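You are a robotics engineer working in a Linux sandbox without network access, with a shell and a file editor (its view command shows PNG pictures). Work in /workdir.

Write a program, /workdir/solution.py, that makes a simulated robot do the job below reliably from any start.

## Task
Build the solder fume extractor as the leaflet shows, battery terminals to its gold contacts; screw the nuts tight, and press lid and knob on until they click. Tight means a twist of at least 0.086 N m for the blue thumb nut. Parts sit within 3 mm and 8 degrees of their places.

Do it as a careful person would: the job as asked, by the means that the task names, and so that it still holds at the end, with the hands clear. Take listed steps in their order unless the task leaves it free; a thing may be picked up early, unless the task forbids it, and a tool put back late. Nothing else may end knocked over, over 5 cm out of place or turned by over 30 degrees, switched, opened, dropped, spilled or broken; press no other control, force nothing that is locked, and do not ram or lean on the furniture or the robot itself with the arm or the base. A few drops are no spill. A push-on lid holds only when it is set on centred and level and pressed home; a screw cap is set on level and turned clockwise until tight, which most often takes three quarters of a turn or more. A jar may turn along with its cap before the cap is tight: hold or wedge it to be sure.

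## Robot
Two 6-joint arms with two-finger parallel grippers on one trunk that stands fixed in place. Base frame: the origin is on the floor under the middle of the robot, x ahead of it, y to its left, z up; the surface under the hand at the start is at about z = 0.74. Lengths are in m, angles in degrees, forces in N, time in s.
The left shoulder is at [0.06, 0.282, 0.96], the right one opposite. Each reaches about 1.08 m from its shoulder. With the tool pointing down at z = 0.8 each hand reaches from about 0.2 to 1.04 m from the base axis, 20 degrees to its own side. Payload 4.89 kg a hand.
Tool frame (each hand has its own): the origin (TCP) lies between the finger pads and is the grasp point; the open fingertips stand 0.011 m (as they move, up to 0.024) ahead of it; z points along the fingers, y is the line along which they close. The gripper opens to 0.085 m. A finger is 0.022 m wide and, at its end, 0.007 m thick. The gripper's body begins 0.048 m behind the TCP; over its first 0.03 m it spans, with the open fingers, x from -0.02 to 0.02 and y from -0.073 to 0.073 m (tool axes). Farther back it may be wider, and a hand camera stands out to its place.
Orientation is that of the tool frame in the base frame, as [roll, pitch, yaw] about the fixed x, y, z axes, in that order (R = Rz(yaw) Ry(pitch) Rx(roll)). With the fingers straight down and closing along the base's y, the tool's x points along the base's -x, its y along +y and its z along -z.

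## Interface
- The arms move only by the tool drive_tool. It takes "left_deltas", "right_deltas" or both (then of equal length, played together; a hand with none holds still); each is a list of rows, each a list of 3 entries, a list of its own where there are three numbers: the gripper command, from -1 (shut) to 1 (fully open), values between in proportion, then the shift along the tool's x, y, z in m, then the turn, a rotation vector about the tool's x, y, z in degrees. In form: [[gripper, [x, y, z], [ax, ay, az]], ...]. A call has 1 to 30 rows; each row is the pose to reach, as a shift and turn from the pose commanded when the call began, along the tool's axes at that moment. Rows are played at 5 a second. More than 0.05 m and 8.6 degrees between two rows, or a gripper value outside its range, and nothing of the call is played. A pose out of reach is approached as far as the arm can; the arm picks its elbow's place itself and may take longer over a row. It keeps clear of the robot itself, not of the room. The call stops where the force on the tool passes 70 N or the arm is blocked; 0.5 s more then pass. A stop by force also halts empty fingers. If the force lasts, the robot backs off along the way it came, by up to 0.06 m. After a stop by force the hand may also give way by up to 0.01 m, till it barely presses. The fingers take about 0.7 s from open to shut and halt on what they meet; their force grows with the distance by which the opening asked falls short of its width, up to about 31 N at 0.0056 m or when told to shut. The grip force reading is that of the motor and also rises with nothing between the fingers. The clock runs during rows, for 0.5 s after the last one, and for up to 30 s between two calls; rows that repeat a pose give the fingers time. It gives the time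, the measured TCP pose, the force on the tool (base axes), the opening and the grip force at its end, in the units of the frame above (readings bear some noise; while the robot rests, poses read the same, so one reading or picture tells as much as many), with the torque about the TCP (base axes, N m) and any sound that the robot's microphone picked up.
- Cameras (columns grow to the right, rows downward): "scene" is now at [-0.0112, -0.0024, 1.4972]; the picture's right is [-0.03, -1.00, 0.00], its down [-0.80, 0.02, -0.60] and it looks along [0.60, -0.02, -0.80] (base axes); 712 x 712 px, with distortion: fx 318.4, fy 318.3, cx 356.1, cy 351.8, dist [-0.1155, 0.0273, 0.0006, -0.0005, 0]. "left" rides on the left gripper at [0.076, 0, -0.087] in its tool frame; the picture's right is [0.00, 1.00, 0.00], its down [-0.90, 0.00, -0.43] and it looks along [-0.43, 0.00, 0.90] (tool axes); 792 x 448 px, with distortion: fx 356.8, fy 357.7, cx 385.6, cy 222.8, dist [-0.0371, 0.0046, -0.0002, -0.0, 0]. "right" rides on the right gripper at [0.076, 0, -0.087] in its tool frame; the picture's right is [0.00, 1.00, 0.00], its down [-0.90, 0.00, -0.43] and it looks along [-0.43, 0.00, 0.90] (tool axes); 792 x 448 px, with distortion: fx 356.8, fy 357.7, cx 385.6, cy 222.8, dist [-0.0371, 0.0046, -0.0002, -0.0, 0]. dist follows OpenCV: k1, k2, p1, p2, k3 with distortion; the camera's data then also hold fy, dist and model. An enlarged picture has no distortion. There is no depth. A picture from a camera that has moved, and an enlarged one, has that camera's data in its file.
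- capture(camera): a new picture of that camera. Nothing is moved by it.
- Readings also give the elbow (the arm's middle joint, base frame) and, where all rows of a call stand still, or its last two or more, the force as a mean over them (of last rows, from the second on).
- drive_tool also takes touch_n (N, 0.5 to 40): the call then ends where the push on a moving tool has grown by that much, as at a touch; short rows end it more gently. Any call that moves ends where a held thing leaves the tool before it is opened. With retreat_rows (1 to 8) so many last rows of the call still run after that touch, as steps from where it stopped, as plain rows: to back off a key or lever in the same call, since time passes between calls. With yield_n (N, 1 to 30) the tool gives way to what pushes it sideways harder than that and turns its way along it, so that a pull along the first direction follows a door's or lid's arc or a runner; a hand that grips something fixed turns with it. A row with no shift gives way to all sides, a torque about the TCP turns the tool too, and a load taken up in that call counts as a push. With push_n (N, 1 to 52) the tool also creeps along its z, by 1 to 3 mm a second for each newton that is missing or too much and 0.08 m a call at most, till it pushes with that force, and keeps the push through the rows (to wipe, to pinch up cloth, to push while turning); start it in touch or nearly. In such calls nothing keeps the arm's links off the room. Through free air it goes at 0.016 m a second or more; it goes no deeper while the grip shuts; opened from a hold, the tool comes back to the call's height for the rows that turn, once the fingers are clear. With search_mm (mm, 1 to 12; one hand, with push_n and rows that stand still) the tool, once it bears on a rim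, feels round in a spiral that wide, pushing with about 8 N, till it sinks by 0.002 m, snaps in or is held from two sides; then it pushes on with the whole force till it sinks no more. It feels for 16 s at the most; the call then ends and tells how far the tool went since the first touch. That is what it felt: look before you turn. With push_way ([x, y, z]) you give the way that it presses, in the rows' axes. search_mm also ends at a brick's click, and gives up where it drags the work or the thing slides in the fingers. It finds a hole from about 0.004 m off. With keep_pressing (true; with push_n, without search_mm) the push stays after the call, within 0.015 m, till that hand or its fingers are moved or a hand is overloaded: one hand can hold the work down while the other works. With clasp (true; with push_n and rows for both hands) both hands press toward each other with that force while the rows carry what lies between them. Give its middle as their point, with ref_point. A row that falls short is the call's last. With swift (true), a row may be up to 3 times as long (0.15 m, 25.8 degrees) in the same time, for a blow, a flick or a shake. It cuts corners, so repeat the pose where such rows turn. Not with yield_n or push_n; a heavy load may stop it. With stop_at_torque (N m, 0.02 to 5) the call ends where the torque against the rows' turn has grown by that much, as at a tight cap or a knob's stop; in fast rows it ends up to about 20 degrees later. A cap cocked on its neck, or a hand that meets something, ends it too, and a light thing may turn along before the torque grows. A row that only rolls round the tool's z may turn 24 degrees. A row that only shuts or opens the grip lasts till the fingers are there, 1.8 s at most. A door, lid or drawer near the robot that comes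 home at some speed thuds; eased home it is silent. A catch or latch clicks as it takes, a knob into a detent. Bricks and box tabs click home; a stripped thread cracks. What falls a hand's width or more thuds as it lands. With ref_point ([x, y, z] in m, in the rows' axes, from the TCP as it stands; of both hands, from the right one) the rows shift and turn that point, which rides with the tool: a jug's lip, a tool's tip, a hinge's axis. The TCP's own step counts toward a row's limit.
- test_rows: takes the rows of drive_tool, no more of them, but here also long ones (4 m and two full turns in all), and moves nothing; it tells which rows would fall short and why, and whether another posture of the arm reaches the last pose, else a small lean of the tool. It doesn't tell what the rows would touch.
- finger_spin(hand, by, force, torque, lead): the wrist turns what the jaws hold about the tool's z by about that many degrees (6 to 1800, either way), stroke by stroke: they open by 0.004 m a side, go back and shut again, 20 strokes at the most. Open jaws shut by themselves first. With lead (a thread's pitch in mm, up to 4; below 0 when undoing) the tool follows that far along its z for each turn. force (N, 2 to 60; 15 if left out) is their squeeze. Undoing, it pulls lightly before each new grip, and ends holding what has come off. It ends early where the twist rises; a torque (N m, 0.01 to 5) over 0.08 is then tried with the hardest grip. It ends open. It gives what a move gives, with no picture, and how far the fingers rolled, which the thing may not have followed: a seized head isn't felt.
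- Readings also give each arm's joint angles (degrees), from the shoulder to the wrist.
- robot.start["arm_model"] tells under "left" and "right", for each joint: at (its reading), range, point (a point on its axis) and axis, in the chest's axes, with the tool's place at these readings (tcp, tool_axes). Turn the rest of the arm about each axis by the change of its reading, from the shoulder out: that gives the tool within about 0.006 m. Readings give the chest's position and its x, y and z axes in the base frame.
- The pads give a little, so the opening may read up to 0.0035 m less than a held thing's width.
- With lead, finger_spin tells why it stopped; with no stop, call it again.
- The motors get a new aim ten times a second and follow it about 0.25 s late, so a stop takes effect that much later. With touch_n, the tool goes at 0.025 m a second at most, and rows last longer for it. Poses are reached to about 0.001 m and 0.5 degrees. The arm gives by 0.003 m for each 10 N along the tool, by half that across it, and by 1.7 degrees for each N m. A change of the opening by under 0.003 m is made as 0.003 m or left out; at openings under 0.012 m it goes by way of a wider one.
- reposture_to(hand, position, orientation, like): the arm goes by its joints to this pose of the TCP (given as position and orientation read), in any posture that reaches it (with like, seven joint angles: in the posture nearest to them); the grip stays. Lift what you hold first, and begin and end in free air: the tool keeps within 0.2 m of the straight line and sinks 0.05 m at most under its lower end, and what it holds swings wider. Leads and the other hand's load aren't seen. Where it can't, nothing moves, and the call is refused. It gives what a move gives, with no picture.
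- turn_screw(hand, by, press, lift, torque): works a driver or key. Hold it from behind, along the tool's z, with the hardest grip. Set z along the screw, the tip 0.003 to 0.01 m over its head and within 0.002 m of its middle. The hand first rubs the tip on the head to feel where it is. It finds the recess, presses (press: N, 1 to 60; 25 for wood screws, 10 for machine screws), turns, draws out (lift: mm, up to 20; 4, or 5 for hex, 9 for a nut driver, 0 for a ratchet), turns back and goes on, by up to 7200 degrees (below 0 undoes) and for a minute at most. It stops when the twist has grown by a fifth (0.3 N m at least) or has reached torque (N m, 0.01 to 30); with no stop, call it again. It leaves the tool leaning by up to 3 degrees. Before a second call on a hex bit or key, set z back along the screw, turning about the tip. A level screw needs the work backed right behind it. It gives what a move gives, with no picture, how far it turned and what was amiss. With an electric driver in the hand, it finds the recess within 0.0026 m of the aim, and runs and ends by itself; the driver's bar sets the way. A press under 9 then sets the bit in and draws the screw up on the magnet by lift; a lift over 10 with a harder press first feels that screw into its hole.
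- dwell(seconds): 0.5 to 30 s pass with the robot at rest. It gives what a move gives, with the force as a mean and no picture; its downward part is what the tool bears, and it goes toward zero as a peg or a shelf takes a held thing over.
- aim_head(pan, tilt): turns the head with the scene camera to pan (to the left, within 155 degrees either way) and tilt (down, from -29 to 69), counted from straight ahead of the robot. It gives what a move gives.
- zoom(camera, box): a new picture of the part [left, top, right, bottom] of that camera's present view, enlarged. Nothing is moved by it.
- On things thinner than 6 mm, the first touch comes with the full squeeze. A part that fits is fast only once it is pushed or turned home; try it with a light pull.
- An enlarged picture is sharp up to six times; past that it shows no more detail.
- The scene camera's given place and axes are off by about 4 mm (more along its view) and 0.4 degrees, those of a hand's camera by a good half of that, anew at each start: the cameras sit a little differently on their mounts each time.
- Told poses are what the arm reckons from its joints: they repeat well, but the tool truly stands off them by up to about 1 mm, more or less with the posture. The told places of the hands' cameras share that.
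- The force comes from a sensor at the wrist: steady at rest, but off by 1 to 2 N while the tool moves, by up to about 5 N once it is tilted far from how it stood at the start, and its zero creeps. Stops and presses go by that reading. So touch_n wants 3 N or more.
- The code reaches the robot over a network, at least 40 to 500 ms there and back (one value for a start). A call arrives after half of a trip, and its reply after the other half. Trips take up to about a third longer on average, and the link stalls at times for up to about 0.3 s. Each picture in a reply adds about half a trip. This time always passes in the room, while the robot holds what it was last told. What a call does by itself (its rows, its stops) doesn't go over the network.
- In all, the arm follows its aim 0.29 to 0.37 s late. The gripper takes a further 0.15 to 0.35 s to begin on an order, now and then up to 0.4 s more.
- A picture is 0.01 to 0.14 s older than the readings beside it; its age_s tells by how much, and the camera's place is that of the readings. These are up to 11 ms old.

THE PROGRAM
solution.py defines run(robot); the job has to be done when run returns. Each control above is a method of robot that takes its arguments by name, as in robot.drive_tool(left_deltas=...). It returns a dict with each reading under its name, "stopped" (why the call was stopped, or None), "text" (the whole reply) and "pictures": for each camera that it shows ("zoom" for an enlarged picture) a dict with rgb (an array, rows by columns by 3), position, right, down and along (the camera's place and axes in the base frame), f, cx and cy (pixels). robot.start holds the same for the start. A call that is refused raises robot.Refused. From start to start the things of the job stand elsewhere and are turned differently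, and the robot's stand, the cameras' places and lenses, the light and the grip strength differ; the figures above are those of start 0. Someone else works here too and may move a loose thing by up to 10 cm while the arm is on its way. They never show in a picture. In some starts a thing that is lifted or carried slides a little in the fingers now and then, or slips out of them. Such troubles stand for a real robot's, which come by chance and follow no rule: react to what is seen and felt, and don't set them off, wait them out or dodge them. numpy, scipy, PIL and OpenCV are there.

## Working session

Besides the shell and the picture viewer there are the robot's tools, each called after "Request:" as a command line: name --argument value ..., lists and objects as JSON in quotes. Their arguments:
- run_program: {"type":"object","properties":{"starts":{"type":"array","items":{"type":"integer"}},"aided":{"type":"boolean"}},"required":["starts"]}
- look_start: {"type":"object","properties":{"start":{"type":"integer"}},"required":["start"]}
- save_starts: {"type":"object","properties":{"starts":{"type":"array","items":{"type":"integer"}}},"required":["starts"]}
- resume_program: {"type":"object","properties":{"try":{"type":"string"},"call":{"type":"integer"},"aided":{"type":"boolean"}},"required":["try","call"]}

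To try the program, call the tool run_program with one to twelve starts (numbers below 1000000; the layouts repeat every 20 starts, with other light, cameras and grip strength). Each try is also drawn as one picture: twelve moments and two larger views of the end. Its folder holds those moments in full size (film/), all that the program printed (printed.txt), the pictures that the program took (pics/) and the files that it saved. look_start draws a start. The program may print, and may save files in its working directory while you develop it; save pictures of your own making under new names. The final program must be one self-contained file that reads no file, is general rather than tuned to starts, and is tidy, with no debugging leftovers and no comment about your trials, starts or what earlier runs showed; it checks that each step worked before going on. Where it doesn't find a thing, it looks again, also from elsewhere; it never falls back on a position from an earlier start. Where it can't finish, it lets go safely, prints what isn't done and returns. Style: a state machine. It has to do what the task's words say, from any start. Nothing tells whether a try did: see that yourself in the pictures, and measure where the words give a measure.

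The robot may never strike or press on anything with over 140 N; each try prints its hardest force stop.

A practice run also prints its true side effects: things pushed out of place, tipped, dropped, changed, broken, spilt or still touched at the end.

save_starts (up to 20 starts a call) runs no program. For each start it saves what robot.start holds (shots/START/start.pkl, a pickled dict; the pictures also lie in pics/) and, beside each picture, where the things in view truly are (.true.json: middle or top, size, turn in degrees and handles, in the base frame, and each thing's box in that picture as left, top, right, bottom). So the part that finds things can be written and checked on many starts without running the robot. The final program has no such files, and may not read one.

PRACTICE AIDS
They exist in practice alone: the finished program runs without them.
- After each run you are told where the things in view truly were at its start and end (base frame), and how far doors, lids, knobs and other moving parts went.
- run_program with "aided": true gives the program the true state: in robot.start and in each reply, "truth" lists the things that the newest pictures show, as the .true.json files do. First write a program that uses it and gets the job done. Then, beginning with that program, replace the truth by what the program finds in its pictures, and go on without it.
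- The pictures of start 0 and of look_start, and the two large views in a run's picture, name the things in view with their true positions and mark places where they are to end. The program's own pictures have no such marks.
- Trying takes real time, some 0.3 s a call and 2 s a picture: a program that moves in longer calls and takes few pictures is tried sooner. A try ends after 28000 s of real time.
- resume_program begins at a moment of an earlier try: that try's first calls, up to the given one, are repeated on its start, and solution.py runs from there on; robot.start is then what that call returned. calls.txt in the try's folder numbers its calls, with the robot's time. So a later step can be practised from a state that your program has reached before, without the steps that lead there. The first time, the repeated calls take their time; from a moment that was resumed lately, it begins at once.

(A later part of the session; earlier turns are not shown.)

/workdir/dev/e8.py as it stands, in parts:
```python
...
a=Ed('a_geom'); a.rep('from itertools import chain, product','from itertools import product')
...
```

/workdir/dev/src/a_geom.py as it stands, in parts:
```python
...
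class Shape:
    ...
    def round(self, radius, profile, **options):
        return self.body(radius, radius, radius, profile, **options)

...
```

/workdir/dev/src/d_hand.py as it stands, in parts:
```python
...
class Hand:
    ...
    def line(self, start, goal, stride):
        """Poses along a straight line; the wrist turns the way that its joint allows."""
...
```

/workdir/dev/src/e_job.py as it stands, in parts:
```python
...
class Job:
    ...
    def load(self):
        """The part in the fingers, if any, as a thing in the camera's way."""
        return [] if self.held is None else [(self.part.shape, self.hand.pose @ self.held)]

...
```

```bash
cd /workdir; grep -n "forearm" -B12 -A8 runs/020_start91/log.txt | cut -c1-260; cat dev/src/z_spy.py | head -130
```

```text
234-    fallen? 0.49 [717.1 -62.5 847.1] [-58.7  77.3  83.9] tilt 86
235-   suspect 226 [717.1 -62.5 847.1] [-58.7  77.3  83.9] tilt 86 real 4092
236-   EXAMINED 230 0.38 [725.9 -42.  868.7] [ 138.1  -17.5 -102.2] tilt 107 truth d 43.0 tilt 90 at [0.712, -0.029, 0.824] real 4177
237-   suspect 230 [670.4 -85.2 812.2] [-68.9  88.6  98.4] tilt 93 real 4177
238-   EXAMINED 234 0.11 [655.7 -99.  787. ] [-118.1  -23.2  -15.4] tilt 120 truth d 92.2 tilt 90 at [0.712, -0.029, 0.824] real 4248
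239-   suspect 234 [ 652.7 -193.6  758.7] [  17.9   81.8 -144.9] tilt 60 real 4248
240-   EXAMINED 238 0.00 None   real 4271
241-    fallen? 0.38 [ 586.9 -642.1  767.2] [ 65.7 -11.7 -58.3] tilt 63
242-    fallen? 0.37 [ 589.6 -387.1  773.9] [ 80.2 -56.   50.8] tilt 93
243-   suspect 244 [ 589.6 -387.1  773.9] [ 80.2 -56.   50.8] tilt 93 real 4368
244-   EXAMINED 248 0.33 [ 595.9 -402.   743.2] [-85.6  32.7  32.7] tilt 90 truth d 387.2 tilt 90 at [0.712, -0.029, 0.824] real 4410
245-   suspect 248 [ 586.9 -642.1  767.2] [ 65.7 -11.7 -58.3] tilt 63 real 4410
246:     # 249 1367.3 right {} [0.5595, -0.6276, 0.9089] [179.6, 0.4, -177.2] F [0.5, -0.6, 0.6] 0.0852  ['the right forearm leant on something, up to 41 N', 'stops so far: 1', 'stopped in row 12 (right hand): the arm was blocked (forearm on something outside)
247:  !! Trouble('the right hand was stopped: stopped in row 12 (right hand): the arm was blocked (forearm on something outside); the commanded pose is now the measured one')
248-RECOVER fan call 249 t 1367 real 4424
249-     # 250 1368.7 right {} [0.5595, -0.6276, 0.9089] [179.6, 0.4, -177.2] F [0.5, -0.1, 0.3] 0.0852  ['stops so far: 1']
250-     # 251 1369.8 right {} [0.5595, -0.6275, 0.9099] [179.6, 0.4, -177.2] F [0.1, -0.5, 0.6] 0.0852  ['stops so far: 1']
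251-SEEK fan call 251 t 1370 real 4425
252-     # 252 1375.0 right {} [0.6926, -0.0548, 0.8965] [179.9, -0.2, -180.0] F [0.3, 0.3, 0.0] 0.0852  ['stops so far: 1']
253-    locate 253 see_base [662.4 -59.4 739.8] [  -0.     0.  -175.5] 0.84 off [-0.4 -0.5 -0.2]
254-    rigid 253 0.84 [ 0. -0. -0.]
255-    locate 254 see_placed [702.6 -54.2 793.2] [   0.1   -0.4 -174.1] 0.40 off [-1.7  1.9 -0.6]
--
276-     # 262 1450.0 right {} [0.4811, -0.461, 1.0204] [-179.6, 0.4, -179.9] F [1.0, 0.3, 0.9] 0.0852  ['stops so far: 1']
277-     # 263 1455.9 left {} [0.7322, -0.0248, 0.9033] [179.8, 19.9, 11.7] F [-0.7, 0.0, 0.1] 0.07  ['stops so far: 1']
278-   take left [719.7 -27.5 845.9] [174.2  17.9 -30.5] slant 20 yaw -168 width 59.7 rest tilt 0 room 7.4 tray 0
279-     # 264 1457.1 left {} [0.7318, -0.0247, 0.8801] [179.8, 19.9, 11.7] F [-0.8, 0.2, -0.2] 0.07  ['stops so far: 1']
280-     # 265 1460.5 left {'touch_n': 4} [0.72, -0.0276, 0.8457] [179.7, 19.9, 11.7] F [-0.7, -0.5, 0.0] 0.07  ['stops so far: 1']
281-     # 266 1462.2 left {} [0.7201, -0.0276, 0.8458] [179.8, 19.9, 11.7] F [-0.3, -0.6, 0.1] 0.06  ['stops so far: 1']
282-   TRUTH 267 extractor fan [0.712, -0.03, 0.853] -78.0 tilt 90
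283-     # 267 1463.9 left {} [0.7201, -0.0276, 0.8749] [179.8, 19.9, 11.7] F [-1.2, -0.3, -0.6] 0.06 z 113.2 ['stops so far: 1']
284-SET_DOWN fan call 267 t 1464 real 4633
285-   TRUTH 268 extractor fan [0.534, -0.031, 0.881] 85.0 tilt 30
286-     # 268 1470.7 left {} [0.5625, -0.0338, 0.9102] [-179.8, -37.4, 176.0] F [-0.9, 0.1, -0.4] 0.06 z 148.5 ['stops so far: 1']
287-     # 269 1475.6 left {} [0.4721, -0.0374, 0.801] [-179.4, -69.8, -90.7] F [0.0, -0.7, 1.6] 0.06 z 31.5 ['stops so far: 1']
288:     # 270 1478.5 left {'touch_n': 4} [0.4736, -0.0375, 0.7765] [-178.3, -69.8, -91.7] F [-0.2, -0.9, 1.2] 0.06 z 15.4 ['the left forearm leant on something, up to 72 N', 'hardest press of base, trunk or arm so far: 72 N', 'stops so far: 2', 'stopped in ro
289:     # 271 1480.3 left {} [0.4735, -0.0364, 0.7764] [-178.3, -69.8, -91.8] F [-0.4, -1.1, 1.3] 0.074 z 15.3 ['the left forearm leant on something, up to 10 N', 'hardest press of base, trunk or arm so far: 72 N', 'stops so far: 2']
290-     # 272 1482.4 left {} [0.4733, 0.0102, 0.8033] [-178.3, -69.8, -91.8] F [-0.3, -1.1, 2.2] 0.074  ['hardest press of base, trunk or arm so far: 72 N', 'stops so far: 2']
291-SEEK fan call 272 t 1482 real 4649
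292-     # 273 1488.4 left {} [0.6914, -0.0566, 0.8974] [180.0, 0.0, -179.9] F [-0.2, -0.2, -0.1] 0.0852  ['hardest press of base, trunk or arm so far: 72 N', 'stops so far: 2']
293-    locate 274 see_base [662.7 -58.9 739.8] [  -0.     0.  -175.3] 0.94 off [ 0.3  0.4 -0.2]
294-    rigid 274 0.94 [ 0. -0. -0.]
295-    locate 275 see_placed [704.  -57.5 793.6] [   0.5   -0.3 -175.3] 0.38 off [-0.6 -2.1 -0.2]
296-    locate 275 see_placed [702.9 -56.5 797.5] [   0.9    0.1 -174.8] 0.43 off [-1.7 -1.  -0.3]
297-    locate 275 see_placed [702.2 -57.4 802.6] [  -1.    -0.  -172.8] 0.41 off [-2.3 -2.  -0.2]


# ==== development wrapper ====
import pickle, time, os, sys, traceback
LOGF=open('log.txt','w',buffering=1)
def log(*a): print(*a,file=LOGF)
np.set_printoptions(suppress=True,linewidth=200)
def show(p): return 'None' if p is None else '%s %s'%(np.round(p[:3,3]*1000,1),np.round(turn_of(p[:3,:3]),1))
TRUE={'base':'extractor base','carbon filter':'carbon filter','dust filter':'dust filter','fan duct':'fan duct','fan':'extractor fan','finger guard':'finger guard','battery':'nine volt battery','battery lid':'battery lid','speed knob':'speed knob','thumb nut':'blue thumb nut'}
JOB=None; LIMIT=2400
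class Spy:
    def __init__(s,r): s.r=r; s.start=r.start; s.Refused=r.Refused; s.n=0; s.t=0; s.truth={}; s.last=[]; s.note(r.start)
    def note(s,out):
        seen={}
        if out.get('truth'): s.last=out['truth']
        for t in out.get('truth') or []: seen.setdefault(t['name'],[]).append(t)
        for n,ts in seen.items():
            old=s.truth.setdefault(n,[])
            for t in ts:
                c=np.array(t['centre'])
                if any(np.linalg.norm(c-o)<0.005 and abs(t.get('tilt',0)-ot)<4 for o,ot in old): continue
                mine=JOB and JOB.todo and TRUE[JOB.part.name]==n and JOB.held is not None
                first=len(old)<(4 if 'nut' in n else 1)
                if not first and not mine or (t.get('tilt',0)>4 and n in TRUE.values()): log('   TRUTH',s.n,n,t['centre'],t.get('yaw'),'tilt',t.get('tilt'))
                old.append((c,t.get('tilt',0)))
    def __getattr__(s,name):
        def f(**k):
            if time.time()-T0>LIMIT: log('END time limit'); raise SystemError('practice time limit')
            out=getattr(s.r,name)(**k); s.n+=1; s.t=out.get('time',s.t); s.note(out)
            opts={a:b for a,b in k.items() if 'deltas' not in a}
            if name in('drive_tool','finger_spin','reposture_to'):
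                h='left' if 'left_deltas' in k or k.get('hand')=='left' else 'right'
                lines=[l[:90].replace('the force on the tool changed by as much as was asked','touch').split('; the commanded')[0] for l in out['text'].split('\n') if not l.startswith(('left','right','chest','head','time'))]
                if opts or lines: log('     #',s.n,out['time'],h,opts,out[h+'_position'],out[h+'_orientation'],'F',out[h+'_contact_force'],out[h+'_opening'],('z %.1f'%(JOB.height()+1000*(out[h+'_position'][2]-JOB.hand.pose[2,3]))) if JOB and JOB.held is not None and JOB.base is not None else '',lines)
            return out
        return f
def overlay(tag,view,shape,place):
    img=(255*(view.rgb/255.)**0.75).astype(np.uint8)
    for u,v in view.project(view.edges(shape,place)[0]): cv2.circle(img,(int(u*16),int(v*16)),14,(255,0,0),-1,cv2.LINE_AA,4)
    cv2.imwrite('f%03d_%s.jpg'%(SPY.n,tag),img[...,::-1])
_locate=locate
def locate(view,shape,guess,reach,swing,freedom):
    p,s=_locate(view,shape,guess,reach,swing,freedom)
    who=sys._getframe(1).f_code.co_name
    if who=='<genexpr>' or who=='<listcomp>': who=sys._getframe(2).f_code.co_name
    if who=='best_of': who=sys._getframe(3).f_code.co_name
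    if who not in('search','see_tray'):
        log('    locate',SPY.n,who,show(p),'%.2f'%s,'off',np.round((p[:3,3]-guess[:3,3])*1000,1))
        if s<0.62 and who in('see_base','see_held'): overlay(who,view,shape,p)
    return p,s
_refine=refine
def refine(views,shape,place,freedom,reach=1.5*MM):
    p,s=_refine(views,shape,place,freedom,reach)
    if sys._getframe(1).f_code.co_name=='see_base' and len(views)==1: log('    rigid',SPY.n,'%.2f'%s,np.round((p[:3,3]-place[:3,3])*1000,1))
    return p,s
_search=search
def search(view,part,*a,**k):
    r=_search(view,part,*a,**k)
    if r and r[0][0]>0.3 and sys._getframe(1).f_code.co_name not in('take_stock','<listcomp>'): log('    search',SPY.n,part.name,[('%.2f'%x[0],show(x[1])) for x in r[:2]])
    return r
_calibrate=calibrate
def calibrate(s):
    m,miss=_calibrate(s); log('    mount',np.round(m[:3,3]*1000,2),np.round(turn_of(m[:3,:3]),3),'miss %.2f'%(miss*1000)); return m,miss
def truly(job,place):
    c=apply(place,UP*job.part.height/2*MM); T=[t for t in SPY.last if t['name']==TRUE[job.part.name]]
    if not T: return 'truth unseen'
    t=min(T,key=lambda t:np.linalg.norm(np.array(t['centre'])-c))
    return 'truth d %.1f tilt %s at %s'%(1000*np.linalg.norm(np.array(t['centre'])-c),t.get('tilt'),t['centre'])
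_examine=Job.examine
def examine(self,view,guess):
    log('   suspect',SPY.n,show(guess),'tilt %.0f'%tilt_of(guess),'real %.0f'%(time.time()-T0))
    p,m=_examine(self,view,guess)
    log('   EXAMINED',SPY.n,'%.2f'%m,show(p),'tilt %.0f'%tilt_of(p) if p is not None else '',truly(self,p) if p is not None else '','real %.0f'%(time.time()-T0))
    return p,m
Job.examine=examine
_search_fallen=search_fallen
def search_fallen(views,part,*a):
    p,m=_search_fallen(views,part,*a)
    if p is not None and len(views)>1:
        for k,v in enumerate(views): overlay('ex%d'%k,v,part.shape,p)
    elif m>0.3: log('    fallen? %.2f'%m,show(p),'tilt %.0f'%tilt_of(p))
    return p,m
_take=Job.take
def take(self,goal,width,depth):
    if self.fallen: log('   take',self.hand.side,show(goal),'slant %.0f'%(180-tilt_of(goal)),'yaw %.0f'%yaw_of(goal),'width %.1f'%(width*1000),'rest tilt %.0f'%tilt_of(self.rest),'room %.1f'%(1000*self.clearance(goal,width+0.01)),'tray',len(self.tray))
    return _take(self,goal,width,depth)
Job.take=take
STATES=[n for n in 'survey scout calibrate approach measure grasp carry align insert press release verify screw recover finish retry set_down tamp seek reclaim pick_up'.split() if hasattr(Job,n)]
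def snapshot(job,name):
    names={id(v):k for k,v in globals().items() if isinstance(v,Part)}
    d={k:v for k,v in job.__dict__.items() if k not in('robot','hands','hand','todo','assembly','rigid','loose','leaflet','tray','sounds')}
    return dict(state=name,d=d,side=job.hand.side,todo=len(job.todo),loose=[(names[id(p)],q) for p,q in job.loose],foot=[p for _,p in job.leaflet],tray=[p for _,p in job.tray],sounds=list(job.sounds),
      hands=[dict(grip=h.grip,mount_error=h.mount_error,width=h.width,mount=h.mount) for h in job.hands])
SNAPS={}
def wrapstate(name):
    f=getattr(Job,name)
    def g(self):
        log('%s %s call %d t %.0f real %.0f'%(name.upper(),self.part.name if self.todo else '',SPY.n,SPY.t,time.time()-T0))
        SNAPS[SPY.n]=pickle.dumps(snapshot(self,name)); pickle.dump(SNAPS,open('snaps.pkl','wb'))
        try: r=f(self)
        except Exception as e:
            log('  !!',repr(e)[:300]); raise
        if name in('survey','scout'): log('   base',show(self.base),[(p.name,np.round(q[:2,3]*1000),round(yaw_of(q))) for p,q in self.loose])
        if name=='verify' or name=='align': log('    base',show(self.base))
        if name=='screw': log('    rolled',self.rolled,self.home)
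        if name=='align': log('    held',np.round(self.held[:3,3]*1000,2),'tilt %.1f'%(180-tilt_of(self.held)))
        return r
    g.__name__=name
    setattr(Job,name,g)
for n in STATES: wrapstate(n)
RESUME=None
def run(robot):
    global SPY,JOB,T0
    T0=time.time(); SPY=Spy(robot); job=JOB=Job(SPY)
    if RESUME:
        S=pickle.loads(RESUME); job.__dict__.update(S['d']); job.todo=list(STEPS[len(STEPS)-S['todo']:])
        for st in STEPS[:len(STEPS)-S['todo']]: job.assembly.shape.cover(st.part.shape,st.seat,False); job.rigid.cover(st.part.shape,st.seat,st.fixing!='lay')
        job.loose=[(globals()[n],q) for n,q in S['loose']]; job.leaflet=[(leaflet_shape(),p) for p in S['foot']]
        for h,d in zip(job.hands,S['hands']): h.__dict__.update(d)
        job.hand=job.hands[S['side']=='right']; job.tray=[(TRAY,p) for p in S['tray']]; job.sounds[:]=S['sounds']
        first=[getattr(job,S['state'])]; old=job.survey
        if S['state']!='survey': job.survey=lambda: (setattr(job,'survey',old),first[0]())[1]
    job.run()
    log('END',len(job.todo),'left; t',SPY.t,'real %.0f'%(time.time()-T0))
```

```bash
cd /workdir; grep -n "leant" runs/*/log.txt | cut -c1-230 | head -40; ls runs/020_start91 runs/020_start91/film; cat dev/pics.py
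```

```text
runs/018_start83/log.txt:433:     # 399 1499.4 right {'touch_n': 4} [0.4196, -0.0069, 0.764] [179.9, -70.2, 90.0] F [-1.3, 0.7, 0.2] 0.0173 z 1.5 ['the right forearm leant on something, up to 4 N', 'stopped in row 7 (right hand): 
runs/019_start83/log.txt:545:     # 473 1891.9 right {'touch_n': 4} [0.4169, -0.0022, 0.762] [179.8, -69.5, 90.2] F [-1.2, 0.0, -0.9] 0.0483 z 13.7 ['the right forearm leant on something, up to 46 N', 'hardest press of base, trunk
runs/019_start83/log.txt:546:     # 474 1893.9 right {} [0.4169, -0.0022, 0.762] [179.8, -69.5, 90.2] F [-1.3, -0.2, -0.8] 0.0591 z 13.7 ['the right forearm leant on something, up to 6 N', 'hardest press of base, trunk or arm so f
runs/020_start91/log.txt:246:     # 249 1367.3 right {} [0.5595, -0.6276, 0.9089] [179.6, 0.4, -177.2] F [0.5, -0.6, 0.6] 0.0852  ['the right forearm leant on something, up to 41 N', 'stops so far: 1', 'stopped in row 12 (right ha
runs/020_start91/log.txt:288:     # 270 1478.5 left {'touch_n': 4} [0.4736, -0.0375, 0.7765] [-178.3, -69.8, -91.7] F [-0.2, -0.9, 1.2] 0.06 z 15.4 ['the left forearm leant on something, up to 72 N', 'hardest press of base, trunk 
runs/020_start91/log.txt:289:     # 271 1480.3 left {} [0.4735, -0.0364, 0.7764] [-178.3, -69.8, -91.8] F [-0.4, -1.1, 1.3] 0.074 z 15.3 ['the left forearm leant on something, up to 10 N', 'hardest press of base, trunk or arm so f
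runs/020_start91:
calls.txt
f127_ex0.jpg
f127_ex1.jpg
f131_ex0.jpg
f131_ex1.jpg
f135_ex0.jpg
f135_ex1.jpg
f146_ex0.jpg
f146_ex1.jpg
f150_ex0.jpg
f150_ex1.jpg
f156_ex0.jpg
f156_ex1.jpg
f160_ex0.jpg
f160_ex1.jpg
f173_ex0.jpg
f173_ex1.jpg
f177_ex0.jpg
f177_ex1.jpg
f184_ex0.jpg
f184_ex1.jpg
f188_ex0.jpg
f188_ex1.jpg
f192_ex0.jpg
f192_ex1.jpg
f198_ex0.jpg
f198_ex1.jpg
f210_ex0.jpg
f210_ex1.jpg
f214_ex0.jpg
f214_ex1.jpg
f220_ex0.jpg
f220_ex1.jpg
f224_ex0.jpg
f224_ex1.jpg
f230_ex0.jpg
f230_ex1.jpg
f234_ex0.jpg
f234_ex1.jpg
f248_ex0.jpg
f248_ex1.jpg
f260_ex0.jpg
f260_ex1.jpg
f281_ex0.jpg
f281_ex1.jpg
f331_ex0.jpg
f331_ex1.jpg
film
film.png
log.txt
pics
printed.txt
snaps.pkl
solution.py

runs/020_start91/film:
00_0s.png
01_73s.png
02_111s.png
03_161s.png
04_234s.png
05_415s.png
06_557s.png
07_825s.png
08_1225s.png
09_1529s.png
10_1856s.png
11_2095s.png
import sys,glob,os,cv2,numpy as np
def zoomfile(run,call):
    calls=[int(l.split()[0]) for l in open(f'/workdir/runs/{run}/calls.txt') if l.split()[-1]=='zoom']
    fs=sorted(glob.glob(f'/workdir/runs/{run}/pics/*_zoom.png'),key=lambda p:int(os.path.basename(p).split('_')[0]))
    return dict(zip(calls,fs))[call]
if __name__=='__main__':
    cols=int(sys.argv[1]); ims=[]
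    for a in sys.argv[2:]:
        r,c=a.split(':'); im=cv2.imread(zoomfile(r,int(c)) if c.isdigit() else f'/workdir/runs/{r}/{c}.jpg')
        w=1500//cols; im=cv2.resize((255*(im/255.)**(0.75 if c.isdigit() else 1)).astype(np.uint8),(w,w*448//792),interpolation=cv2.INTER_AREA); ims.append(im)
    while len(ims)%cols: ims.append(0*ims[0])
    cv2.imwrite('/workdir/dev/v/m.png',np.vstack([np.hstack(ims[i:i+cols]) for i in range(0,len(ims),cols)]))
```

View /workdir/runs/020_start91/film.png

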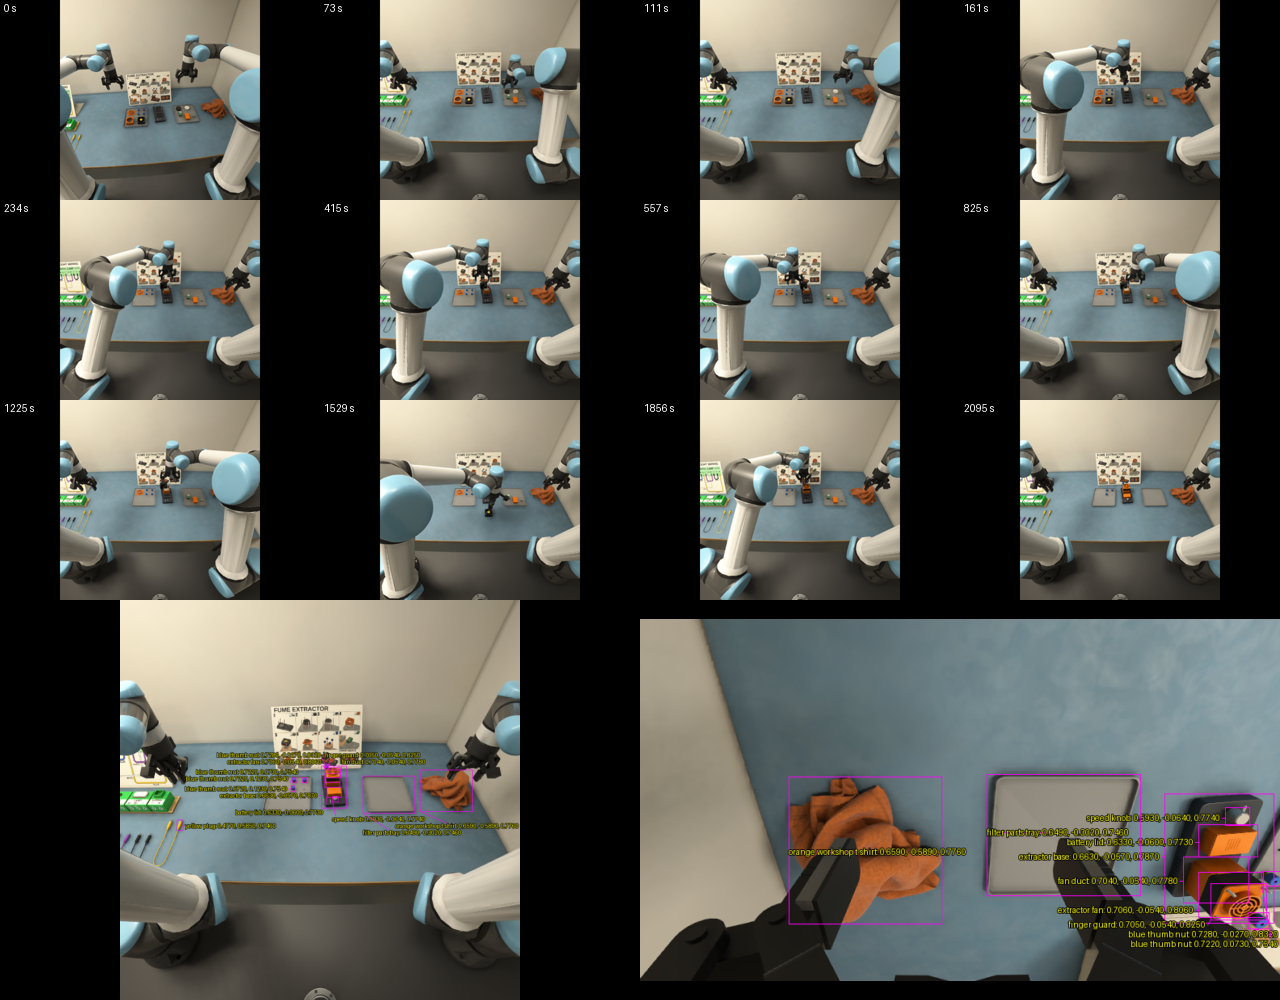

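```bash
cd /workdir/dev; ls ../shots | head -30; cat > kin.py <<'E'
import pickle,glob,numpy as np
from scipy.spatial.transform import Rotation as R
from scipy.optimize import least_squares
S=pickle.load(open(sorted(glob.glob('/workdir/shots/*/start.pkl'))[0],'rb'))
M=S['arm_model']
if __name__=='__main__':
    import pprint; pprint.pprint(M['right'],width=160); print(S['chest position'] if 'chest position' in S else [k for k in S])
E
python3 kin.py
```

```text
0
1
10
11
12
13
14
15
16
17
18
19
2
3
4
5
6
7
8
9
{'at': [5.02, 13.45, 0.0, 93.18, 106.63, 89.99, 5.02],
 'axis': [[0.0, 0.0, 1.0],
          [-0.0876, 0.9962, 0.0],
          [0.0, 0.0, 0.0],
          [-0.0876, 0.9962, 0.0],
          [0.0876, -0.9962, 0.0],
          [-0.9962, -0.0876, 0.0],
          [0.0, 0.0001, -1.0]],
 'point': [[0.06, -0.42, 0.0],
           [0.0479, -0.2825, 0.0],
           [0.0479, -0.2825, 0.0],
           [0.1579, -0.4044, 0.4133],
           [0.532, -0.3715, 0.3012],
           [0.5209, -0.245, 0.3012],
           [0.6205, -0.2362, 0.2012]],
 'range': [[-170.0, 170.0], [-95.0, 112.0], [0.0, 0.0], [2.0, 164.0], [-66.0, 273.0], [-170.0, 170.0], [-175.0, 175.0]],
 'slides': [False, False, False, False, False, False, False],
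 'tcp': [0.6205, -0.2362, 0.0591],
 'tool_axes': [[-1.0, -0.0001, 0.0], [-0.0001, 1.0, 0.0001], [0.0, 0.0001, -1.0]]}
[-0.0002, 0.0001, 0.9599]
```

```bash
cd /workdir/dev; cat > kin.py <<'E'
import pickle,glob,numpy as np
from scipy.spatial.transform import Rotation as R
from scipy.optimize import least_squares
S=pickle.load(open('/workdir/shots/0/start.pkl','rb'))
M=S['arm_model']; C=np.array(S['chest position'])
J=[0,1,3,4,5,6]
def fk(side,q):
    m=M[side]; T=np.eye(4); pts=[]
    for k,j in enumerate(J):
        p=np.array(m['point'][j]); a=np.array(m['axis'][j]); a/=np.linalg.norm(a)
        pts.append(T[:3,:3]@p+T[:3,3]+C)
        r=R.from_rotvec(a*np.radians(q[k]-m['at'][j])).as_matrix(); D=np.eye(4); D[:3,:3]=r; D[:3,3]=p-r@p; T=T@D
    return T[:3,:3]@m['tcp']+T[:3,3]+C, T[:3,:3]@np.array(m['tool_axes']).T, np.array(pts)
def ik(side,pos,axes,q0=None):
    q=np.array([M[side]['at'][j] for j in J]) if q0 is None else q0
    p0,a0,_=fk(side,q); d=R.from_matrix(axes@a0.T).as_rotvec()
    for s in np.linspace(0,1,9)[1:]:
        P=p0+s*(np.array(pos)-p0); A=R.from_rotvec(s*d).as_matrix()@a0
        f=lambda q:(lambda p,a,_:np.r_[p-P,0.2*R.from_matrix(a@A.T).as_rotvec()])(*fk(side,q))
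        q=least_squares(f,q).x
    return q
if __name__=='__main__':
    np.set_printoptions(precision=3,suppress=True)
    for side,p,o in [('right',[0.4196,-0.0069,0.764],[179.9,-70.2,90]),('right',[0.4169,-0.0022,0.762],[179.8,-69.5,90.2]),('left',[0.4736,-0.0375,0.7765],[-178.3,-69.8,-91.7]),('right',[0.5595,-0.6276,0.9089],[179.6,0.4,-177.2]),('right',[0.48,-0.46,1.02],[180,0,180]),('left',[0.48,0.46,1.02],[180,0,180])]:
        q=ik(side,p,R.from_euler('xyz',o,degrees=True).as_matrix()); print(side,p,q); print(fk(side,q)[2][2:])
E
OMP_NUM_THREADS=1 python3 kin.py; grep -h "slant" ../runs/01[89]*/log.txt ../runs/020*/log.txt | cut -c1-150 | head -40
```

```text
right [0.4196, -0.0069, 0.764] [  7.909  56.185 133.353 210.72   21.298 112.549]
[[ 0.409 -0.364  1.196]
 [ 0.344 -0.373  0.81 ]
 [ 0.327 -0.248  0.81 ]
 [ 0.419 -0.141  0.812]]
right [0.4169, -0.0022, 0.762] [  8.809  56.337 133.092 211.742  22.24  113.839]
[[ 0.408 -0.359  1.195]
 [ 0.345 -0.369  0.809]
 [ 0.325 -0.243  0.809]
 [ 0.417 -0.135  0.812]]
left [0.4736, -0.0375, 0.7765] [ 12.688  55.57  121.833 208.477  23.758 122.738]
[[0.4   0.336 1.2  ]
 [0.417 0.332 0.809]
 [0.39  0.208 0.809]
 [0.473 0.096 0.826]]
right [0.5595, -0.6276, 0.9089] [-37.17   13.663 110.836 124.549  89.432 -39.965]
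[[ 0.144 -0.475  1.373]
 [ 0.401 -0.67   1.151]
 [ 0.478 -0.569  1.151]
 [ 0.559 -0.629  1.051]]
right [0.48, -0.46, 1.02] [-23.962 -10.035 117.303 107.268  89.996 -23.956]
[[-0.005 -0.383  1.378]
 [ 0.337 -0.535  1.262]
 [ 0.389 -0.419  1.262]
 [ 0.48  -0.46   1.162]]
left [0.48, 0.46, 1.02] [-23.941 -10.039 117.301 107.265  89.994 -23.935]
[[-0.005  0.384  1.378]
 [ 0.337  0.535  1.262]
 [ 0.389  0.419  1.262]
 [ 0.48   0.46   1.162]]
   take left [559.2 101.2 775.8] [  1.5 178.2 -23.8] slant 15 yaw -1 width 59.7 rest tilt 0 room 7.5 tray 1
   take left [716.   73.  769.9] [  89.2 -146.8    7.3] slant 9 yaw 63 width 17.7 rest tilt 90 room 12.0 tray 1
   take left [476.1   8.9 768.4] [-116.5  115.6   21.2] slant 21 yaw 90 width 17.7 rest tilt 0 room 33.8 tray 0
   take right [652.5   9.6 789.9] [ 36.1 155.9  -6.4] slant 20 yaw -26 width 58.7 rest tilt 90 room 3.0 tray 0
   take right [466.9   2.  825.7] [-111.5  111.1   27.1] slant 28 yaw 90 width 36.4 rest tilt 0 room 58.4 tray 0
   take right [467.   15.6 828. ] [  1.9 179.   -1.2] slant 1 yaw -1 width 21.0 rest tilt 90 room 84.2 tray 0
   take right [476.9   1.1 814.6] [-111.9  118.    43.6] slant 32 yaw 90 width 36.4 rest tilt 0 room 43.9 tray 0
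   take right [485.4 -40.5 793.6] [  -0.9 -173.8   46.7] slant 30 yaw -1 width 36.4 rest tilt 0 room 64.3 tray 0
   take right [465.   -4.5 817.7] [-110.7  109.9   29.6] slant 30 yaw 90 width 36.4 rest tilt 0 room 57.7 tray 0
   take left [562.  189.1 790.5] [  96.2 -134.7   14.6] slant 17 yaw 71 width 59.7 rest tilt 0 room 8.9 tray 1
   take right [634.  153.9 772.3] [ 57.9 150.4 -10.1] slant 20 yaw -42 width 17.7 rest tilt 0 room 5.1 tray 1
   take left [532.5  36.4 806.2] [ -20.7 -168.1   -7.8] slant 12 yaw -14 width 58.7 rest tilt 0 room 2.3 tray 1
   take right [ 636.9 -120.8  777.6] [ -47.4 -145.5  -27.2] slant 32 yaw -39 width 46.0 rest tilt 0 room 6.7 tray 1
   take right [371.9 -34.3 765.8] [ -5.8 161.2  -2.5] slant 19 yaw 4 width 46.0 rest tilt 90 room 91.5 tray 0
   take right [377.3 -52.6 778.6] [-107.9  112.9   28.4] slant 30 yaw 87 width 46.0 rest tilt 0 room 50.2 tray 0
   take right [371.1 -34.  765.8] [ -9.8 160.6  -0.8] slant 19 yaw 7 width 46.0 rest tilt 90 room 93.8 tray 0
   take right [375.  -51.9 778.5] [-108.7  111.9   29. ] slant 30 yaw 88 width 46.0 rest tilt 0 room 50.9 tray 0
   take right [473.4 -54.3 764.2] [  22.3 -176.1  -18.7] slant 12 yaw 14 width 46.0 rest tilt 0 room 9.4 tray 0
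   take left [556.8 118.5 772.2] [  27.7 -176.    12.6] slant 8 yaw 18 width 59.7 rest tilt 0 room 8.2 tray 1
   take left [560.9 188.9 791. ] [  96.4 -133.6   15.1] slant 18 yaw 72 width 59.7 rest tilt 0 room 8.2 tray 1
   take left [635.7 192.7 777.2] [139.7  71.  -15. ] slant 25 yaw -123 width 17.7 rest tilt 0 room 5.7 tray 1
   take left [633.9 130.2 772.2] [ 93.  134.8 -15.5] slant 19 yaw -69 width 17.7 rest tilt 0 room 5.1 tray 1
   take right [630.6 -79.8 766.1] [-135.8  100.9   22.7] slant 18 yaw 107 width 45.1 rest tilt 90 room 6.2 tray 0
   take right [655.7 -34.8 788.6] [  10.  -179.1   12.7] slant 8 yaw 6 width 58.7 rest tilt 0 room 5.9 tray 0
   take right [332.8 -13.4 790.5] [-103.1  115.9   27.7] slant 30 yaw 83 width 59.7 rest tilt 0 room 50.1 tray 0
   take right [533.  -66.8 795.3] [-42.9 167.9 -25.5] slant 17 yaw 29 width 58.7 rest tilt 0 room 8.7 tray 0
   take right [ 519.7 -196.5  769.2] [ 87.  137.1 -16.1] slant 20 yaw -65 width 20.0 rest tilt 90 room 9.6 tray 1
   take right [379.8 -55.5 769.2] [116.6 114.  -22.7] slant 22 yaw -91 width 18.9 rest tilt 0 room 34.8 tray 0
   take left [651.   26.7 845.2] [-170.9    0.6   34.5] slant 23 yaw 179 width 59.7 rest tilt 0 room 5.7 tray 0
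   take left [719.7 -27.5 845.9] [174.2  17.9 -30.5] slant 20 yaw -168 width 59.7 rest tilt 0 room 7.4 tray 0
```

```bash
cd /workdir/dev; cat > kin2.py <<'E'
from kin import *
np.set_printoptions(precision=3,suppress=True,linewidth=200)
def down(yaw): return R.from_euler('z',yaw,degrees=True).as_matrix()@np.diag([-1.,1,-1])
for side,sg in(('left',1),('right',-1)):
  for yw in (90,105,115,75):
    out=[]
    for x in (0.365,0.46,0.547):
      for y in (-0.21,-0.06,0.08):
        A=down(yw*sg)@R.from_euler('y',70,degrees=True).as_matrix()
        q=ik(side,[x,y,0.757],A); p,a,P=fk(side,q); out.append((P[3][2],q[3],q[4],q[5],P[3][0],P[3][1]))
    out=np.array(out); print(side,yw,'z',out[:,0],'q5',out[:,1].min().round(),out[:,1].max().round(),'q6',out[:,2].min().round(),'q7',out[:,3].min().round(),out[:,3].max().round(), 'z axis',A[:,2])
E
OMP_NUM_THREADS=1 python3 kin2.py
```

```text
left 90 z [0.754 0.772 0.859 0.758 0.78  0.854 0.762 0.787 0.852] q5 164.0 234.0 q6 20.0 q7 78.0 156.0 z axis [-0.    -0.94  -0.342]
left 105 z [0.748 0.753 0.791 0.749 0.756 0.788 0.751 0.758 0.787] q5 216.0 256.0 q6 23.0 q7 121.0 168.0 z axis [ 0.243 -0.908 -0.342]
left 115 z [0.746 0.749 0.764 0.747 0.75  0.764 0.748 0.751 0.764] q5 228.0 273.0 q6 32.0 q7 144.0 174.0 z axis [ 0.397 -0.852 -0.342]
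left 75 z [0.773 0.825 0.903 0.784 0.841 0.902 0.795 0.851 0.901] q5 118.0 210.0 q6 20.0 q7 48.0 136.0 z axis [-0.243 -0.908 -0.342]
right 90 z [0.92  0.841 0.767 0.912 0.841 0.775 0.905 0.841 0.781] q5 123.0 235.0 q6 20.0 q7 31.0 141.0 z axis [-0.     0.94  -0.342]
right 105 z [0.909 0.778 0.752 0.882 0.779 0.754 0.861 0.78  0.757] q5 161.0 255.0 q6 20.0 q7 43.0 160.0 z axis [ 0.243  0.908 -0.342]
right 115 z [0.895 0.759 0.748 0.842 0.76  0.749 0.814 0.761 0.751] q5 199.0 274.0 q6 20.0 q7 54.0 168.0 z axis [ 0.397  0.852 -0.342]
right 75 z [0.926 0.895 0.814 0.923 0.896 0.83  0.921 0.896 0.842] q5 99.0 196.0 q6 20.0 q7 24.0 106.0 z axis [-0.243  0.908 -0.342]
```

```bash
cd /workdir; python3 - <<'E'
import json,glob
kit={'extractor base','carbon filter','dust filter','fan duct','extractor fan','finger guard','nine volt battery','battery lid','speed knob','blue thumb nut'}
for s in range(20):
    seen={}
    for f in glob.glob(f'shots/{s}/**/*.true.json',recursive=True):
        d=json.load(open(f)); d=d if isinstance(d,list) else d.get('things',d.get('truth'))
        for t in d: seen[(t['name'],tuple(t.get('centre',t.get('top',[]))))]=t
    b=[t for t in seen.values() if t['name']=='extractor base'][0]
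    print(s,'base',b['centre'][:2],'|',' ; '.join('%s %s %s'%(t['name'][:14],t.get('centre'),t.get('size')) if 'tray' not in t['name'] and 'leaflet' not in t['name'] else '%s'%(t['centre'][:2]) for t in seen.values() if t['name'] not in kit))
E
```

```text
0 base [0.57, -0.04] | [0.602, -0.269] ; [0.599, 0.192] ; orange worksho [0.609, -0.539, 0.776] None
1 base [0.566, -0.036] | [0.599, 0.192] ; [0.599, -0.252] ; [0.87, 0.045]
2 base [0.666, 0.017] | [0.697, -0.203] ; [0.699, 0.242] ; orange worksho [0.709, -0.489, 0.776] None
3 base [0.61, 0.011] | [0.599, -0.252] ; [0.599, 0.192] ; [0.876, -0.036]
4 base [0.627, -0.042] | [0.607, 0.196] ; [0.603, -0.291] ; [0.866, 0.011]
5 base [0.555, -0.053] | [0.599, -0.252] ; [0.599, 0.192] ; [0.863, -0.064]
6 base [0.569, -0.074] | [0.596, 0.145] ; [0.603, -0.334] ; [0.854, -0.006]
7 base [0.62, -0.151] | [0.642, -0.387] ; [0.652, 0.09] ; [0.895, -0.166]
8 base [0.638, -0.022] | [0.599, 0.192] ; [0.603, -0.27] ; [0.843, -0.088]
9 base [0.66, -0.02] | [0.649, -0.252] ; [0.649, 0.192] ; [0.883, -0.038]
10 base [0.648, -0.034] | [0.65, -0.262] ; [0.649, 0.192] ; orange worksho [0.659, -0.539, 0.776] None
11 base [0.663, -0.059] | [0.649, -0.302] ; [0.903, 0.012] ; [0.649, 0.142]
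12 base [0.641, -0.014] | [0.649, 0.192] ; [0.656, -0.275]
13 base [0.644, -0.124] | [0.649, -0.302] ; [0.662, 0.148] ; [0.925, -0.038]
14 base [0.619, -0.04] | [0.599, -0.252] ; [0.599, 0.192] ; orange worksho [0.609, -0.539, 0.776] None
15 base [0.581, -0.019] | [0.602, -0.276] ; [0.599, 0.192] ; [0.853, -0.005]
16 base [0.586, -0.026] | [0.601, -0.257] ; [0.833, -0.06] ; [0.601, 0.192]
17 base [0.611, -0.109] | [0.649, -0.302] ; [0.663, 0.146] ; [0.883, 0.019]
18 base [0.707, 0.018] | [0.699, 0.242] ; [0.699, -0.202] ; yellow plug [0.527, 0.685, 0.746] [0.012, 0.012, 0.05]
19 base [0.574, -0.051] | [0.606, 0.15] ; [0.599, -0.319] ; [0.876, -0.038]
```

```bash
cd /workdir/dev; cat > wall.py <<'E'
import pickle,numpy as np,cv2
ims=[]
for s in (2,18,0,11,7,13):
    S=pickle.load(open(f'/workdir/shots/{s}/start.pkl','rb')); p=S['pictures']['scene']
    A=np.array([p['right'],p['down'],p['along']]); K=np.array([[p['f'],0,p['cx']],[0,p.get('fy',p['f']),p['cy']],[0,0,1]])
    xs=np.arange(1.3,0.1,-0.004); ys=np.arange(0.2,-1.0,-0.004)
    P=np.array([[x,y,0.74] for x in xs for y in ys]); L=(P-p['position'])@A.T
    uv=cv2.projectPoints(L,np.zeros(3),np.zeros(3),K,np.array(p['dist']))[0].reshape(len(xs),len(ys),2).astype(np.float32)
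    im=cv2.remap(np.asarray(p['rgb'])[...,2::-1].copy(),uv[...,0],uv[...,1],cv2.INTER_LINEAR); im=cv2.resize(im,(480,480))
    for y in (-0.5,-0.6,-0.7,-0.8,-0.9):
        c=int((0.2-y)/1.2*480); cv2.line(im,(c,0),(c,480),(0,0,255),1); cv2.putText(im,'%.1f'%y,(c-18,470),0,0.4,(0,255,255),1)
    cv2.putText(im,str(s),(5,20),0,0.7,(0,0,255),2); ims.append(im)
cv2.imwrite('v/m.png',np.vstack([np.hstack(ims[:3]),np.hstack(ims[3:])]))
E
python3 wall.py
```

```text
(no output)
```

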